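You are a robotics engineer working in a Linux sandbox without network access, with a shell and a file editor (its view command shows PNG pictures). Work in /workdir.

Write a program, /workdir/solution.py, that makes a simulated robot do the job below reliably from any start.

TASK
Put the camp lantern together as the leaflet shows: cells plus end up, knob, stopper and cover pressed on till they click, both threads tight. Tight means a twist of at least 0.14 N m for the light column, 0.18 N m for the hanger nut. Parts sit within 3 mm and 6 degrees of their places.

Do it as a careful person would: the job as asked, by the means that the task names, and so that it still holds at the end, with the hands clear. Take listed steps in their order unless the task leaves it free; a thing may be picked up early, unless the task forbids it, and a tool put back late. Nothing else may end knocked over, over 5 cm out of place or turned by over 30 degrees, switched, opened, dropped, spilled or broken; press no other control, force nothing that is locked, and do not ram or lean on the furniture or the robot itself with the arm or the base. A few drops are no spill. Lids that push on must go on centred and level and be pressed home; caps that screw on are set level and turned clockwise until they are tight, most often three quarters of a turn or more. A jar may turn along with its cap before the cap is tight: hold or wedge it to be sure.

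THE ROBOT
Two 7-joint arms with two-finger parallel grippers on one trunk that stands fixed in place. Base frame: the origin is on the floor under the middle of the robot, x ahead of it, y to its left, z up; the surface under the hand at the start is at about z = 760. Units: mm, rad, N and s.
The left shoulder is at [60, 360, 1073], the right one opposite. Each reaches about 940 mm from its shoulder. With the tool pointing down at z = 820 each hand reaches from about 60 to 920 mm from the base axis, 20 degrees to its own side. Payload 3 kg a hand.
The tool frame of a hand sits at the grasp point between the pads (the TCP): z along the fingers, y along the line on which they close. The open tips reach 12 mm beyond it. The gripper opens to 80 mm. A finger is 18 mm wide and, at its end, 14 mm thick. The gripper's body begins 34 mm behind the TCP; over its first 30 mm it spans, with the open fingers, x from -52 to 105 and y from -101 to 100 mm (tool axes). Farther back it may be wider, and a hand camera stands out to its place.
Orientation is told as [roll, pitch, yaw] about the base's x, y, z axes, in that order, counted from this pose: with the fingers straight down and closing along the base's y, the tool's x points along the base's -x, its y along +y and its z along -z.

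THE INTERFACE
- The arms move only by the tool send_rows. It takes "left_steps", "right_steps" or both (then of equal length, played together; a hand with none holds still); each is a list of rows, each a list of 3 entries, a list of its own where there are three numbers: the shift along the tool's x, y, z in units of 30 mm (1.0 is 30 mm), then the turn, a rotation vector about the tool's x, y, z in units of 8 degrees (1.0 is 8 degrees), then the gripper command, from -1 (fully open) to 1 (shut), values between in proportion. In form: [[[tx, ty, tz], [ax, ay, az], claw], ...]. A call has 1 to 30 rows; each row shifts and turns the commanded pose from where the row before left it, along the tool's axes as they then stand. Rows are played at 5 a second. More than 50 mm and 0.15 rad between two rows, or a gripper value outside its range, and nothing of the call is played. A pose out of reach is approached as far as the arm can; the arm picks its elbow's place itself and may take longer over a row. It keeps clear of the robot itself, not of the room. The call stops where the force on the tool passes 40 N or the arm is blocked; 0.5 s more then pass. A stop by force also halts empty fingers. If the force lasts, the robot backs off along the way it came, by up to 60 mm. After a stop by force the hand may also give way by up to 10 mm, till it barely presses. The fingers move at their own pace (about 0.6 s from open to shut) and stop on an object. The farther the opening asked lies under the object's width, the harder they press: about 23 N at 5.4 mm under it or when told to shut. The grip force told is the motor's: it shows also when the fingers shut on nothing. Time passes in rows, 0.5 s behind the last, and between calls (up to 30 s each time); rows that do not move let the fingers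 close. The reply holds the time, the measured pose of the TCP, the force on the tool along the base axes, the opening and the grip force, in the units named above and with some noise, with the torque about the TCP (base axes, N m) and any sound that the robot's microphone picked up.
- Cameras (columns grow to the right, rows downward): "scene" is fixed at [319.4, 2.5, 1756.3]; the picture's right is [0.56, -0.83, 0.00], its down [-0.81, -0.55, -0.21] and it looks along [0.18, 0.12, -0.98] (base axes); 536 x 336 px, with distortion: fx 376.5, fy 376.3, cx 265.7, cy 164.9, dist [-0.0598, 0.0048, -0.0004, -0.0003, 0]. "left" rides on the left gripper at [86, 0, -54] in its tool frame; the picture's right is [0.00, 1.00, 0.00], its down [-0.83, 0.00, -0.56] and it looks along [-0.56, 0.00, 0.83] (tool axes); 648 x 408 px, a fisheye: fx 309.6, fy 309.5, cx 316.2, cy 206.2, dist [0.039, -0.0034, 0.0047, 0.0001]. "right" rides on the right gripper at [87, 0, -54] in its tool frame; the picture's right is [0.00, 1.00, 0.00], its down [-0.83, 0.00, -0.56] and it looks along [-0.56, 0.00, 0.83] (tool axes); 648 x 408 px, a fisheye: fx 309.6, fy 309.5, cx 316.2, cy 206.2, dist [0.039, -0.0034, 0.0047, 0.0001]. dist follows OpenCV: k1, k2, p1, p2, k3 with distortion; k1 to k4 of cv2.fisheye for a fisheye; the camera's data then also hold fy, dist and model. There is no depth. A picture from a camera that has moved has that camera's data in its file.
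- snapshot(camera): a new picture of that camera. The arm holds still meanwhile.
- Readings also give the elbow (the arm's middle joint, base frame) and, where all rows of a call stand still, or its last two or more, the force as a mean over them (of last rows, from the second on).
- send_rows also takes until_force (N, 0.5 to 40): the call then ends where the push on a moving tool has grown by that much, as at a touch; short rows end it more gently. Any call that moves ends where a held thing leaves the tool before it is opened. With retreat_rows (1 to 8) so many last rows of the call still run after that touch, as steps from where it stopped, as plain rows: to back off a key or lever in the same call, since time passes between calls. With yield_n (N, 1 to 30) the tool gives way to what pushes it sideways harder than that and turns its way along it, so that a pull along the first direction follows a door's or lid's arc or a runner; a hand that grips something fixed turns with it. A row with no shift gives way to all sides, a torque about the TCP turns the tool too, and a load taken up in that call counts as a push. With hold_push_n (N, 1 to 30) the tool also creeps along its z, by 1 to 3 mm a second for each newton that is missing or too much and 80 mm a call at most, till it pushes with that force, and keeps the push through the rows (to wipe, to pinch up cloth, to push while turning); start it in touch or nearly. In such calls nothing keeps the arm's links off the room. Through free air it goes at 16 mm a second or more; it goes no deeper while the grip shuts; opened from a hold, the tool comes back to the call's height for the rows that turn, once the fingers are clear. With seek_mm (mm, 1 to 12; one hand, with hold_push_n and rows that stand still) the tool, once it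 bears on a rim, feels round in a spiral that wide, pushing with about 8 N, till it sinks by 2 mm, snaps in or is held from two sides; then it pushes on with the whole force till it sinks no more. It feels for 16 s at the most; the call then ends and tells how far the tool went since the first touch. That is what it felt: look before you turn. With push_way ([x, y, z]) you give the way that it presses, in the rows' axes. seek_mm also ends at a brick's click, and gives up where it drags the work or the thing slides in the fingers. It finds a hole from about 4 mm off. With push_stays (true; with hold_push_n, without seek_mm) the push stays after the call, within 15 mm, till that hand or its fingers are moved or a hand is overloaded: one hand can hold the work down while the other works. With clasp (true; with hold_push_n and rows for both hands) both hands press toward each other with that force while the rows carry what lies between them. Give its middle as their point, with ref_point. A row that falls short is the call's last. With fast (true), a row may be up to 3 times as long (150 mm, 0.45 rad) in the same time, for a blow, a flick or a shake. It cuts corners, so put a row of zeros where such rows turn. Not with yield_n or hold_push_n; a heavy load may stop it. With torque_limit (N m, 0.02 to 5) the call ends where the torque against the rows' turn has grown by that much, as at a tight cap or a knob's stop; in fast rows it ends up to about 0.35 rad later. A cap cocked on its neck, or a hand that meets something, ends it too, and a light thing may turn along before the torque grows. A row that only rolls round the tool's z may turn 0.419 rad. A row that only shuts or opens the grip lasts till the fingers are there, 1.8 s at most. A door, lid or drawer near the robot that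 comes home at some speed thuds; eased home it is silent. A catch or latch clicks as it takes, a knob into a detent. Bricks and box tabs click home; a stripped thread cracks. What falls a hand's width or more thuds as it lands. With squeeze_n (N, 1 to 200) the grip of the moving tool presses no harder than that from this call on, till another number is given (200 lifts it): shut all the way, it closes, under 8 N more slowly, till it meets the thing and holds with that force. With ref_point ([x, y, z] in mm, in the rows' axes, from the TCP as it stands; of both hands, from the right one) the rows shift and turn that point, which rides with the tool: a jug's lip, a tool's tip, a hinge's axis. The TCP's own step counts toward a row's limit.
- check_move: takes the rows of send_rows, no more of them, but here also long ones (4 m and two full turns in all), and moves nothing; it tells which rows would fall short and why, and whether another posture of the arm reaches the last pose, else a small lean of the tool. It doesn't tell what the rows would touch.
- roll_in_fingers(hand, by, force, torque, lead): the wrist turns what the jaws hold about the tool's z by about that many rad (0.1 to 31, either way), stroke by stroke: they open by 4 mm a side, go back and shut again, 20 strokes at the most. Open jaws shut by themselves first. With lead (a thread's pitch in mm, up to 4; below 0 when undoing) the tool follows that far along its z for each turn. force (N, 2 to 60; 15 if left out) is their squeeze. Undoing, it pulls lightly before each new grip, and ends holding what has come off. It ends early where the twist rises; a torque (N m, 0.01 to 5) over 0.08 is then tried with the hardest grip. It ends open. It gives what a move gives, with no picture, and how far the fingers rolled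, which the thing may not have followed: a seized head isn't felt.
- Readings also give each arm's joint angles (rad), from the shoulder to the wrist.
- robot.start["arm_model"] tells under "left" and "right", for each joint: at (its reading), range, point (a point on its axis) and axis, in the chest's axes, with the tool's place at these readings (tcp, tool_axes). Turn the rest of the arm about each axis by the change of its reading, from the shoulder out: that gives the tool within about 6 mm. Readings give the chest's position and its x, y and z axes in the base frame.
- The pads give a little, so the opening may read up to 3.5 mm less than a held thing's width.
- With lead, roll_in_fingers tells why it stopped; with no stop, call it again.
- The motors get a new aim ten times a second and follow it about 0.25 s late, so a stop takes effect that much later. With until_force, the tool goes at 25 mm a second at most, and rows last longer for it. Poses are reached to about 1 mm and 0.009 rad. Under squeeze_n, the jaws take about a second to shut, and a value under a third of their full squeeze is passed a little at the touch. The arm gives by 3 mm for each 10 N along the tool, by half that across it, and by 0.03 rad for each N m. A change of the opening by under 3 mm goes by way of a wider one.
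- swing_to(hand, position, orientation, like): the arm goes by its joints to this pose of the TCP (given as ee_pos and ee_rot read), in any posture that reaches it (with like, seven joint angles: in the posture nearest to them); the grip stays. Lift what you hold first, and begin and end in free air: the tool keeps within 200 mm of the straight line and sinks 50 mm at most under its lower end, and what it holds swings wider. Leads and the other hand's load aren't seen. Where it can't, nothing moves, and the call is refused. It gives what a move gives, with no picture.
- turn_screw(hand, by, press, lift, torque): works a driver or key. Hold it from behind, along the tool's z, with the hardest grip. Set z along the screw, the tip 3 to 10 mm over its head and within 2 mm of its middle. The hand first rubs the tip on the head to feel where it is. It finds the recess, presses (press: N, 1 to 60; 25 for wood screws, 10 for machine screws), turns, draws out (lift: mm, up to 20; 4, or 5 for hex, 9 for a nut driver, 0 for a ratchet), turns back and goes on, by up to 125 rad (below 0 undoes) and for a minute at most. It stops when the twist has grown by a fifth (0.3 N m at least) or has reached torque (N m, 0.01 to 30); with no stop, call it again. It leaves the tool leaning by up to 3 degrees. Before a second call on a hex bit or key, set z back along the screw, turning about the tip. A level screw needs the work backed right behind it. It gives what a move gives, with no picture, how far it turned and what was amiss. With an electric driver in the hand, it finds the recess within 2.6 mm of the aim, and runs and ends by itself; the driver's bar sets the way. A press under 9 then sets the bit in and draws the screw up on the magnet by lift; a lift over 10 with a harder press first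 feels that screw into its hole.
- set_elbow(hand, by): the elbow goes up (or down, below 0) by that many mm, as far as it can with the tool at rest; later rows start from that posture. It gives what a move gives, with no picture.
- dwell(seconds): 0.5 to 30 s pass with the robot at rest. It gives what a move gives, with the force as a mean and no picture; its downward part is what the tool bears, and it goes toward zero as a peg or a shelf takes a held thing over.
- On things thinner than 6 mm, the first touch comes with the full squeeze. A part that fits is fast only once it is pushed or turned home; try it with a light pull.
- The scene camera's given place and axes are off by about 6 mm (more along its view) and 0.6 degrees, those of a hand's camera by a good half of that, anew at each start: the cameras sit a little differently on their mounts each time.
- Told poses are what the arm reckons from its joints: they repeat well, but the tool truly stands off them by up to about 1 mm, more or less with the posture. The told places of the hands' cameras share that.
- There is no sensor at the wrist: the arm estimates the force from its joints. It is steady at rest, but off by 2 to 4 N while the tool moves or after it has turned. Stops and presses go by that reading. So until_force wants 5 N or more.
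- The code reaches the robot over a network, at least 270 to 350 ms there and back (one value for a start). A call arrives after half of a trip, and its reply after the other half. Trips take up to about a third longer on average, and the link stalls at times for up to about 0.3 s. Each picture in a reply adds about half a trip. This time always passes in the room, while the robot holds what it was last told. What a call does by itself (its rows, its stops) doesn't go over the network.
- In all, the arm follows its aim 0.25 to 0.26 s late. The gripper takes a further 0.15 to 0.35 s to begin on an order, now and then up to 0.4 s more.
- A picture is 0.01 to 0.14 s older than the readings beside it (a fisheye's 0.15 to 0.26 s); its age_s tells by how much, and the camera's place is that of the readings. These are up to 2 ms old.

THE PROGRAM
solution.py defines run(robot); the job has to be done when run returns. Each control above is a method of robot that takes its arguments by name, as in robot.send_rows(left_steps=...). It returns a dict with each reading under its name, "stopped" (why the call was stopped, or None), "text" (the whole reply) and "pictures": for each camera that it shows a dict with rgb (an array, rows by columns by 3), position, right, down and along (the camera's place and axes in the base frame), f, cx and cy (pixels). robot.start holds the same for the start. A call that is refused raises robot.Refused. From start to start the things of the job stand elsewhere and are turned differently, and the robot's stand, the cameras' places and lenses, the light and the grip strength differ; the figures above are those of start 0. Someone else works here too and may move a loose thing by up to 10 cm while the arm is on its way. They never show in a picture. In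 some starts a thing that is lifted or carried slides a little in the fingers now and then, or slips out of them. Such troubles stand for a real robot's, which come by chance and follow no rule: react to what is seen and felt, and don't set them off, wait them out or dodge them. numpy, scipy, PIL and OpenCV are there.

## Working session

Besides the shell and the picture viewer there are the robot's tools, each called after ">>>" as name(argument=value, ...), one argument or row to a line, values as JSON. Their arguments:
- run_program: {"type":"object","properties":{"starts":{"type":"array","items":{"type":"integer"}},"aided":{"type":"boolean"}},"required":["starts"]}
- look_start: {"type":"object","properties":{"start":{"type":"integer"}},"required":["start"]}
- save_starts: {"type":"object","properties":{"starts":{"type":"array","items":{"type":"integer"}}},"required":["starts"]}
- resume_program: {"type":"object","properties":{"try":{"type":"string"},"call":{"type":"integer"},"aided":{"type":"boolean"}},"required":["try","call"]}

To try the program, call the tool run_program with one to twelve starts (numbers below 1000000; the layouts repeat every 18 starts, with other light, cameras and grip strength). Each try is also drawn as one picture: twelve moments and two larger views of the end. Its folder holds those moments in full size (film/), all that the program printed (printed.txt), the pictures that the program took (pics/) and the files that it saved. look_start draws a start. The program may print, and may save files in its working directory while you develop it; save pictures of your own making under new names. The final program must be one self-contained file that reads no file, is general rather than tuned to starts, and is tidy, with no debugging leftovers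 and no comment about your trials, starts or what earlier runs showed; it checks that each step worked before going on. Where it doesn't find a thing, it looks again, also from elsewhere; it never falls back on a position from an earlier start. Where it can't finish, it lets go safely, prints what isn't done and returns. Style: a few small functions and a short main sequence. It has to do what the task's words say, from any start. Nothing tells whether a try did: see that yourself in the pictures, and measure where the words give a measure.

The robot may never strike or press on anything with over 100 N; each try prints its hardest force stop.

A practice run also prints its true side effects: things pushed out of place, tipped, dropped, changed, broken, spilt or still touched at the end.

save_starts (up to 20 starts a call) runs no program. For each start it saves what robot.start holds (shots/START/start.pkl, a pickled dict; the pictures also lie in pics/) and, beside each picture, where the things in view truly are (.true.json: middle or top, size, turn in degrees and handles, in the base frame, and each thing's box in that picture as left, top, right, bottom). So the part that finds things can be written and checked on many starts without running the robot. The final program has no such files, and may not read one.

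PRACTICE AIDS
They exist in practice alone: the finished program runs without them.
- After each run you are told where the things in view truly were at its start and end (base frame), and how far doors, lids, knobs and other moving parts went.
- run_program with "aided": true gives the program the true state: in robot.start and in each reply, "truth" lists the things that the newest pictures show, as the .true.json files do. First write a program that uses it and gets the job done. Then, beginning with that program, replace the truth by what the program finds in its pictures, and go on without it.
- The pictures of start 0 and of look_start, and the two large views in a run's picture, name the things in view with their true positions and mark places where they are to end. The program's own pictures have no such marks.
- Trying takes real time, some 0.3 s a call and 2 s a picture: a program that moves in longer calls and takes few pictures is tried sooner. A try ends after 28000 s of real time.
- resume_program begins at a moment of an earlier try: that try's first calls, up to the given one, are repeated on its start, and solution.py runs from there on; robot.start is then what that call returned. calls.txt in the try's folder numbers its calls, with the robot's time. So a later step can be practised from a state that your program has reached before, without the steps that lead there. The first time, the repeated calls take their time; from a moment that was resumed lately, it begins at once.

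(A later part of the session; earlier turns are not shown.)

View /workdir/v/a.png

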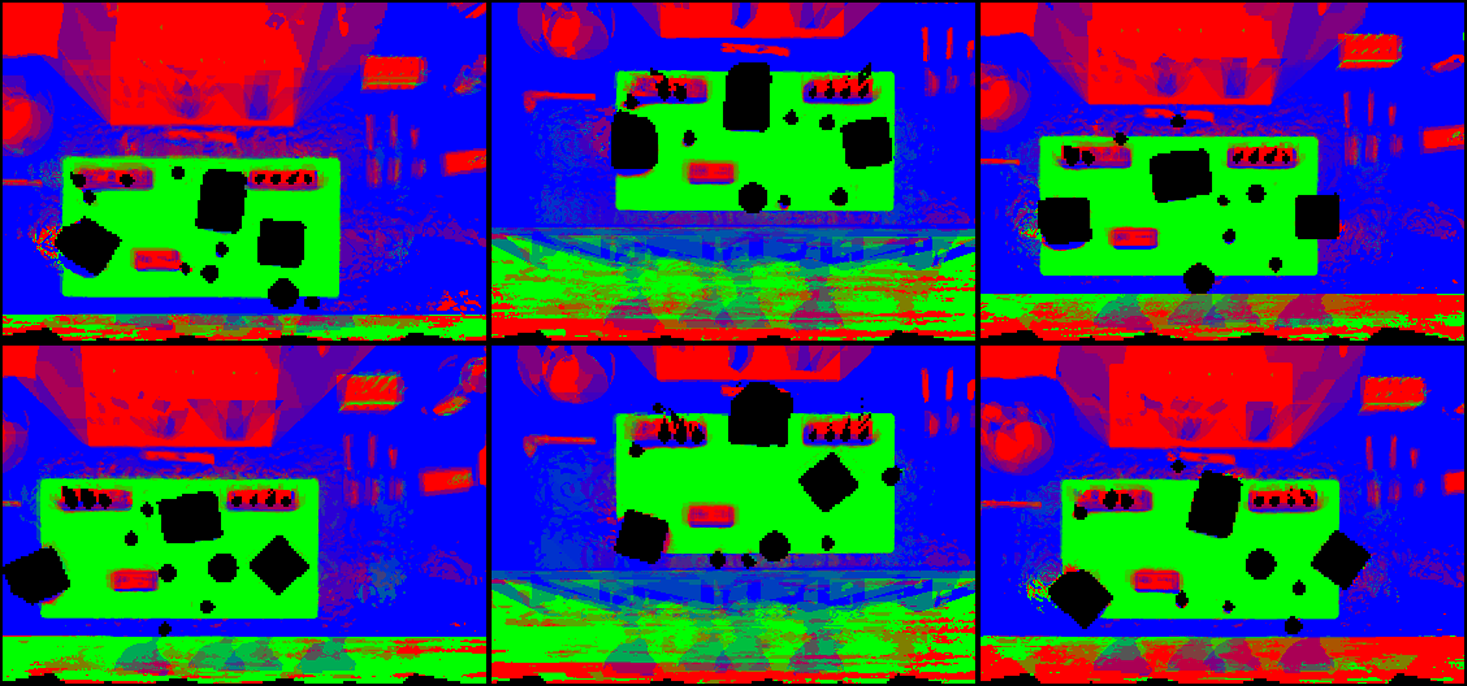

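```bash
cd /workdir && ls runs/027_start1 | head -30 | tr '\n' ' '; ls *.py; for r in 025 027; do echo == $r; cut -c1-210 runs/${r}_start1/printed.txt | head -50; done
```

```text
calls.txt film film.png pics printed.txt solution.py v001_nut1.pkl v002_nut2.pkl v003_nutH.pkl v004_nutin.pkl v005_stroke.pkl v006_stroke.pkl v007_stroke.pkl v008_stroke.pkl v009_stroke.pkl v010_nutafter.pkl dev.py
exp.py
lantern.py
lib0.py
m1.py
m2.py
m3.py
m4.py
m5.py
mont.py
solution.py
solution_cap.py
t1.py
t2.py
t3.py
vis0.py
== 025
start [677.6  50.3 928.2] yaw 51.0 lean 0.3 [ 0.   1.1 -2. ] ['left_ft_torque: [-0.23, 0.0, 0.05]', 'left_finger_force: 0.0']       [('lantern base', [691.0, 55.0, 785.0], 114.0, 0, [766.0, 804.0]), ('battery c
shut [677.5  49.9 927.8] yaw 50.4 lean 0.4 [-0.5  1.  -2.1] ['left_ft_torque: [-0.31, -0.09, 0.17]', 'left_finger_force: 6.4']       [('lantern base', [691.0, 55.0, 785.0], 114.0, 0, [766.0, 804.0]), ('battery 
free [677.7  49.5 927.8] yaw -4.8 lean 0.5 [ 2.2 -1.2 -1.4] ['left_ft_torque: [-0.11, 0.03, 0.06]', 'left_finger_force: 5.7']       [('lantern base', [691.0, 56.0, 785.0], 114.0, 0, [766.0, 804.0]), ('battery c
shut 6 [677.6  49.5 928. ] yaw -4.8 lean 0.5 [ 2.  -1.  -0.5] ['left_ft_torque: [-0.19, -0.06, -0.04]', 'left_finger_force: 5.3']       [('lantern base', [691.0, 56.0, 785.0], 114.0, 0, [766.0, 804.0]), ('batte
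   [676.7  49.8 928.2] yaw -14.5 lean 0.5 [ 1.2 -1.4 -1.9] ['left_ft_torque: [-0.13, -0.1, 0.12]', 'left_finger_force: 5.1']       [('lantern base', [691.0, 56.0, 785.0], 114.0, 0, [766.0, 804.0]), ('battery co
   [676.9  49.4 928.1] yaw -24.7 lean 0.6 [-1.3  0.  -1. ] ['left_ft_torque: [-0.02, -0.24, 0.13]', 'left_finger_force: 5.2']       [('lantern base', [691.0, 56.0, 785.0], 114.0, 0, [766.0, 804.0]), ('battery c
   [677.3  49.2 927.8] yaw -34.8 lean 0.5 [ 0.2 -0.4 -0.9] ['left_ft_torque: [0.14, -0.05, 0.12]', 'left_finger_force: 5.7']       [('lantern base', [691.0, 56.0, 785.0], 114.0, 0, [766.0, 804.0]), ('battery co
shut 10 [676.5  49.9 928. ] yaw -34.8 lean 0.5 [-1.7 -1.3 -0.5] ['left_ft_torque: [0.08, -0.34, 0.12]', 'left_finger_force: 8.1']       [('lantern base', [691.0, 56.0, 785.0], 114.0, 0, [766.0, 804.0]), ('batte
   [677.3  49.2 928.2] yaw -44.6 lean 0.4 [-1.5 -1.1 -0.5] ['left_ft_torque: [0.16, -0.06, 0.03]', 'left_finger_force: 8.5']       [('lantern base', [691.0, 56.0, 785.0], 114.0, 0, [766.0, 804.0]), ('battery co
   [677.   49.4 928.2] yaw -54.6 lean 0.5 [ 0.7 -1.6 -2. ] ['left_ft_torque: [0.12, -0.14, 0.04]', 'left_finger_force: 8.0']       [('lantern base', [691.0, 56.0, 785.0], 114.0, 0, [766.0, 804.0]), ('battery co
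   [677.2  49.  928.2] yaw -64.4 lean 0.4 [-0.6 -1.8  0.5] ['left_ft_torque: [0.14, -0.04, 0.06]', 'left_finger_force: 8.4']       [('lantern base', [691.0, 56.0, 785.0], 114.0, 0, [766.0, 804.0]), ('battery co
shut 14 [676.7  50.  927.9] yaw -64.4 lean 0.4 [ 0.7  0.7 -0.3] ['left_ft_torque: [0.06, -0.03, 0.14]', 'left_finger_force: 12.4']       [('lantern base', [691.0, 56.0, 785.0], 114.0, 0, [766.0, 804.0]), ('batt
   [676.8  49.8 927.9] yaw -74.4 lean 0.5 [ 0.5  0.1 -1.2] ['left_ft_torque: [0.21, -0.1, 0.12]', 'left_finger_force: 12.6']       [('lantern base', [691.0, 56.0, 785.0], 114.0, 0, [766.0, 804.0]), ('battery co
   [676.8  49.9 927.9] yaw -84.4 lean 0.5 [-0.1 -0.5 -0.9] ['left_ft_torque: [0.1, -0.34, 0.25]', 'left_finger_force: 12.7']       [('lantern base', [691.0, 56.0, 785.0], 114.0, 0, [766.0, 804.0]), ('battery co
   [676.8  49.9 927.9] yaw -94.4 lean 0.4 [ 0.4 -1.1  0.4] ['left_ft_torque: [0.48, -0.08, 0.25]', 'left_finger_force: 12.8']       [('lantern base', [691.0, 56.0, 785.0], 114.0, 0, [766.0, 804.0]), ('battery c
shut 18 [676.8  50.  927.9] yaw -94.3 lean 0.8 [ 0.3 -0.4 -0.4] ['left_ft_torque: [0.45, 0.06, 0.22]', 'left_finger_force: 15.4']       [('lantern base', [691.0, 56.0, 785.0], 114.0, 0, [766.0, 804.0]), ('batte
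   [676.9  50.1 927.8] yaw -104.1 lean 0.6 [-1.1  0.2  0.2] ['left_ft_torque: [0.3, -0.14, 0.13]', 'left_finger_force: 16.2']       [('lantern base', [691.0, 56.0, 785.0], 114.0, 0, [766.0, 804.0]), ('battery c
   [676.9  49.6 927.9] yaw -114.4 lean 0.6 [-1.  -1.4  0.2] ['left_ft_torque: [0.31, -0.27, 0.19]', 'left_finger_force: 16.6']       [('lantern base', [691.0, 56.0, 785.0], 114.0, 0, [766.0, 804.0]), ('battery 
   [677.2  50.1 927.9] yaw -124.4 lean 0.4 [-1.7 -0.9 -0.8] ['left_ft_torque: [0.53, -0.25, 0.16]', 'left_finger_force: 16.2']       [('lantern base', [691.0, 56.0, 785.0], 113.0, 0, [766.0, 804.0]), ('battery 
shut 22 [677.1  50.1 927.9] yaw -124.4 lean 0.6 [ 0.8 -1.2 -0.4] ['left_ft_torque: [0.56, -0.13, 0.08]', 'left_finger_force: 22.3']       [('lantern base', [691.0, 56.0, 785.0], 113.0, 0, [766.0, 804.0]), ('bat
   [677.1  50.2 927.8] yaw -134.4 lean 0.5 [ 0.6 -0.6 -0.8] ['left_ft_torque: [0.28, -0.14, 0.32]', 'left_finger_force: 22.0']       [('lantern base', [691.0, 56.0, 785.0], 113.0, 0, [766.0, 804.0]), ('battery 
   [677.4  50.1 927.8] yaw -144.1 lean 0.5 [ 0.6 -1.4 -1. ] ['left_ft_torque: [0.48, -0.14, 0.19]', 'left_finger_force: 21.9']       [('lantern base', [691.0, 56.0, 785.0], 113.0, 0, [766.0, 804.0]), ('battery 
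   [676.8  50.5 927.8] yaw -154.1 lean 0.6 [-0.8  0.5  1.1] ['left_ft_torque: [0.47, -0.17, 0.28]', 'left_finger_force: 22.6']       [('lantern base', [692.0, 56.0, 785.0], 113.0, 0, [766.0, 804.0]), ('battery 
shut 30 [676.9  50.2 927.5] yaw -154.4 lean 0.6 [-0.3  0.3  0. ] ['left_ft_torque: [0.38, -0.22, -0.07]', 'left_finger_force: 26.0']       [('lantern base', [692.0, 56.0, 785.0], 113.0, 0, [766.0, 804.0]), ('ba
   [677.3  49.8 927.5] yaw -164.0 lean 0.7 [ 0.2 -0.6  0.1] ['left_ft_torque: [0.43, -0.19, 0.36]', 'left_finger_force: 26.8']       [('lantern base', [693.0, 55.0, 785.0], 110.0, 0, [766.0, 804.0]), ('battery 
   [676.9  50.  927.5] yaw -174.4 lean 0.6 [-0.3 -0.5  0.3] ['left_ft_torque: [0.46, -0.16, 0.19]', 'left_finger_force: 25.9']       [('lantern base', [693.0, 55.0, 785.0], 110.0, 0, [766.0, 804.0]), ('battery 
   [677.   50.2 927.5] yaw 175.9 lean 0.7 [ 0.7 -0.3 -0.7] ['left_ft_torque: [0.44, -0.32, 0.48]', 'left_finger_force: 26.2']       [('lantern base', [693.0, 55.0, 785.0], 110.0, 0, [766.0, 804.0]), ('battery c
shut 45 [677.6  50.  928. ] yaw 175.4 lean 0.8 [0.2 1.4 0.3] ['left_ft_torque: [0.3, -0.48, 0.11]', 'left_finger_force: 44.7']       [('lantern base', [693.0, 55.0, 785.0], 110.0, 0, [766.0, 804.0]), ('battery 
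   [677.2  49.  928.1] yaw 165.7 lean 0.5 [ 1.5 -2.2 -0.3] ['left_ft_torque: [0.18, -0.11, 0.28]', 'left_finger_force: 45.3']       [('lantern base', [694.0, 51.0, 785.0], 101.0, 0, [766.0, 804.0]), ('battery c
   [677.8  50.2 928.1] yaw 156.0 lean 0.4 [0.5 0.1 0.8] ['left_ft_torque: [0.39, -0.12, 0.1]', 'left_finger_force: 45.0']       [('lantern base', [694.0, 50.0, 785.0], 93.0, 0, [766.0, 804.0]), ('battery cover'
   [677.3  50.7 928.1] yaw 145.8 lean 0.5 [ 0.1 -0.5  0.2] ['left_ft_torque: [0.33, -0.3, 0.23]', 'left_finger_force: 45.5']       [('lantern base', [694.0, 48.0, 785.0], 83.0, 0, [766.0, 804.0]), ('battery cov
     dz -2.5 [677.4  50.5 928.1] [ 1.2 -1.7 -4.8] 
     dz -2.5 [677.3  49.8 930.5] [ 1.1 -0.9 -6.5] 
     dz -2.5 [677.7  49.8 935.5] [ 0.3  0.  -6.5] 
     dz -2.5 [677.1  49.9 937.8] [ 0.3 -0.2 -6.7] 
lifted [677.1  49.9 937.8] yaw 145.5 lean 0.3 [ 0.3 -0.2 -6.7] ['left_ft_torque: [0.44, -0.43, -0.02]', 'left_finger_force: 44.9']       [('lantern base', [693.0, 47.0, 795.0], 83.0, 0, [775.0, 814.0]), ('batte
== 027
nut at [452.   64.5 766.8] yaw -0.0 lean 0.4 0.7317361055085292
   at grip time: 532.8 [452.6  64.6 780.9] yaw 89.9 lean 0.3 F [-0.4 -0.5  1.3] w 42.0 []
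   shut time: 534.7 [452.4  64.6 780.9] yaw 89.9 lean 0.3 F [ 0.3 -0.5  1.3] w 26.6 []
   hover time: 540.7 [678.6  50.  983.5] yaw -165.5 lean 0.7 F [ 0.1 -0.1 -0.1] w 26.6 []
held [ 0.25 -0.02 -0.61  0.02 -0.97  0.  ] 0.6138961397421857 48
lantern [677.   49.4 766.4] yaw 83.7 lean 0.2 [-0.02  0.81  0.32  0.17 -0.17  0.53] 0.7577914200074553 873
   near time: 542.4 [677.1  48.2 972.2] yaw -164.1 lean 0.7 F [0.2 0.5 0.8] w 26.6 []
     off [-0.25  0.28  3.28  0.02 -0.02  0.38]
     off [-0.27  0.21  1.78  0.14 -0.08  0.38]
     off [ 0.42 -0.2   0.48  0.14 -0.02 -0.14]
weak [677.6  48.9 969.4] yaw -164.6 lean 0.6 [ 0.3  0.4 -0.4] [' [0.01, -0.11, 0.02]', ' 6.9'] [([694.0, 48.0, 785.0], 83.0, [766.0, 804.0]), ([678.0, 49.0, 971.0], 118.0, [954.0, 988.0])]
     dz 1 [677.9  48.7 968.3] [0.1 0.4 0.2] 
      rel [  0.22  -0.56 188.38   0.14   0.    21.73]
     dz 1 [677.6  49.  967.2] [ 0.3  0.7 -0.1] 
      rel [  0.48  -0.23 187.28   0.14   0.    21.73]
     dz 1 [677.6  48.9 967.3] [ 0.1  0.7 -0.8] 
      rel [  0.39  -0.25 187.38   0.14   0.    21.73]
     dz 1 [677.7  49.  965.9] [0.2 0.  0. ] 
      rel [  0.49  -0.34 185.98   0.14   0.    21.73]
     dz 1 [677.8  48.8 964.7] [ 0.1 -0.1  0. ] 
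      rel [  0.3   -0.46 184.78   0.14   0.    21.73]
     dz 1 [677.5  48.8 963.7] [ 0.   0.5 -0.5] 
      rel [  0.26  -0.17 183.78   0.14   0.    21.73]
     dz 1 [677.5  48.8 963.7] [0.1 0.  1.6] 
      rel [  0.26  -0.17 183.78   0.14   0.    21.73]
     dz 1 [677.6  48.9 963.7] [ 0.1 -0.2  3.9] 
      rel [  0.37  -0.29 183.78   0.01   0.04  21.73]
in [677.6  48.9 963.7] yaw -164.6 lean 0.7 [ 0.1 -0.2  3.9] [' [-0.03, -0.04, 0.01]', ' 6.8'] [([694.0, 48.0, 785.0], 83.0, [766.0, 804.0]), ([678.0, 49.0, 966.0], 118.0, [949.0, 982.0])]
rolled [677.7  49.1 962.3] yaw -54.8 lean 0.7 [0.7 1.2 3.5] [' [-0.66, -0.2, 0.26]', ' 7.0'] [([694.0, 48.0, 785.0], 83.0, [766.0, 804.0]), ([678.0, 49.0, 965.0], -132.0, [948.0, 982.0])]
rolled [677.8  49.1 961.1] yaw -54.7 lean 0.4 [ 0.6 -0.3  2.1] [' [-0.71, -0.46, 0.14]', ' 4.4'] [([694.0, 48.0, 785.0], 83.0, [766.0, 804.0]), ([678.0, 49.0, 964.0], -19.0, [947.0, 981.0])]
rolled [677.9  48.8 961.1] yaw -54.7 lean 0.7 [2.  1.  0.9] [' [-0.61, -0.26, 0.24]', ' 5.5'] [([694.0, 48.0, 785.0], 83.0, [766.0, 804.0]), ([678.0, 49.0, 963.0], 91.0, [946.0, 980.0])]
rolled [677.8  48.9 960.7] yaw -54.7 lean 0.6 [0.5 1.7 2.3] [' [-0.83, -0.49, 0.27]', ' 2.4'] [([694.0, 48.0, 785.0], 83.0, [766.0, 804.0]), ([678.0, 49.0, 962.0], -156.0, [945.0, 979.0])]
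rolled [677.9  49.1 962.1] yaw -54.8 lean 0.5 [ 1.4 -0.8  1.8] [' [-0.63, -0.43, 0.22]', ' 5.4'] [([694.0, 47.0, 785.0], 83.0, [766.0, 804.0]), ([678.0, 49.0, 962.0], 106.0, [945.0, 979.0])]
N 5 [677.1  49.  961.4] yaw 165.3 lean 0.7 [ 1.   0.5 -1.2] [' [0.19, 0.06, -0.11]', ' 4.6'] [([694.0, 47.0, 785.0], 83.0, [766.0, 804.0]), ([678.0, 49.0, 962.0], 106.0, [945.0, 979.0])]
N 8 [677.3  49.5 961.3] yaw 135.4 lean 0.6 [ 0.5 -0.1 -0.9] [' [0.14, 0.06, 0.13]', ' 10.0'] [([694.0, 47.0, 785.0], 83.0, [766.0, 804.0]), ([678.0, 49.0, 962.0], 106.0, [945.0, 979.0])]
N 11 [677.6  49.2 961.4] yaw 105.4 lean 0.6 [ 0.5  0.2 -0.4] [' [-0.08, -0.02, 0.11]', ' 9.7'] [([694.0, 47.0, 785.0], 83.0, [766.0, 804.0]), ([678.0, 49.0, 962.0], 106.0, [945.0, 979.0])]
N 14 [677.8  49.  961.1] yaw 75.6 lean 0.6 [1.4 0.8 0.3] [' [-0.25, -0.04, 0.16]', ' 14.2'] [([694.0, 47.0, 785.0], 82.0, [766.0, 804.0]), ([678.0, 49.0, 962.0], 96.0, [945.0, 979.0])]
N 18 [677.6  48.9 961.1] yaw 45.2 lean 0.7 [ 2.3 -1.1  0.4] [' [-0.16, -0.16, 0.19]', ' 16.1'] [([694.0, 47.0, 785.0], 82.0, [766.0, 804.0]), ([678.0, 49.0, 962.0], 87.0, [945.0, 979.0])]
N 22 [677.7  49.1 961.8] yaw 15.8 lean 0.5 [ 1.  -2.  -0.6] [' [-0.25, -0.39, 0.36]', ' 22.5'] [([692.0, 46.0, 785.0], 80.0, [766.0, 804.0]), ([676.0, 49.0, 962.0], 66.0, [945.0, 979.0])]
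N 30 [677.1  48.9 961.7] yaw -14.3 lean 0.7 [0.7 0.4 0.4] [' [-0.65, -0.25, 0.43]', ' 27.1'] [([690.0, 46.0, 785.0], 77.0, [766.0, 804.0]), ([674.0, 50.0, 962.0], 53.0, [945.0, 979.0])]
     dz -2.5 [677.1  49.  961.7] [ 0.9  0.5 -3.6] 
     dz -2.5 [677.4  48.9 963.1] [ 0.7  0.3 -8.4] 
     dz -2.5 [677.2  48.8 965.9] [ 1.3 -0.1 -9.2] 
     dz -2.5 [677.8  49.2 971.4] [ 0.3  0.8 -9.4] 
lifted [677.8  49.2 971.4] yaw -14.6 lean 0.7 [ 0.3  0.8 -9.4] [' [-0.5, -0.41, 0.18]', ' 44.6'] [([691.0, 47.0, 794.0], 76.0, [775.0, 813.0]), ([675.0, 50.0, 971.0], 53.0, [954.0, 988.0])]
     dz 2.5 [677.7  49.1 968.8] [ 0.8  0.8 -6.8] 
     dz 2.5 [677.   49.1 966.3] [ 1.5  1.1 -6.5] 
     dz 2.5 [677.5  48.8 963.2] [ 0.7  0.7 -6.2] 
     dz 2.5 [677.5  49.2 961.7] [ 0.7  0.7 -5.3] 
```

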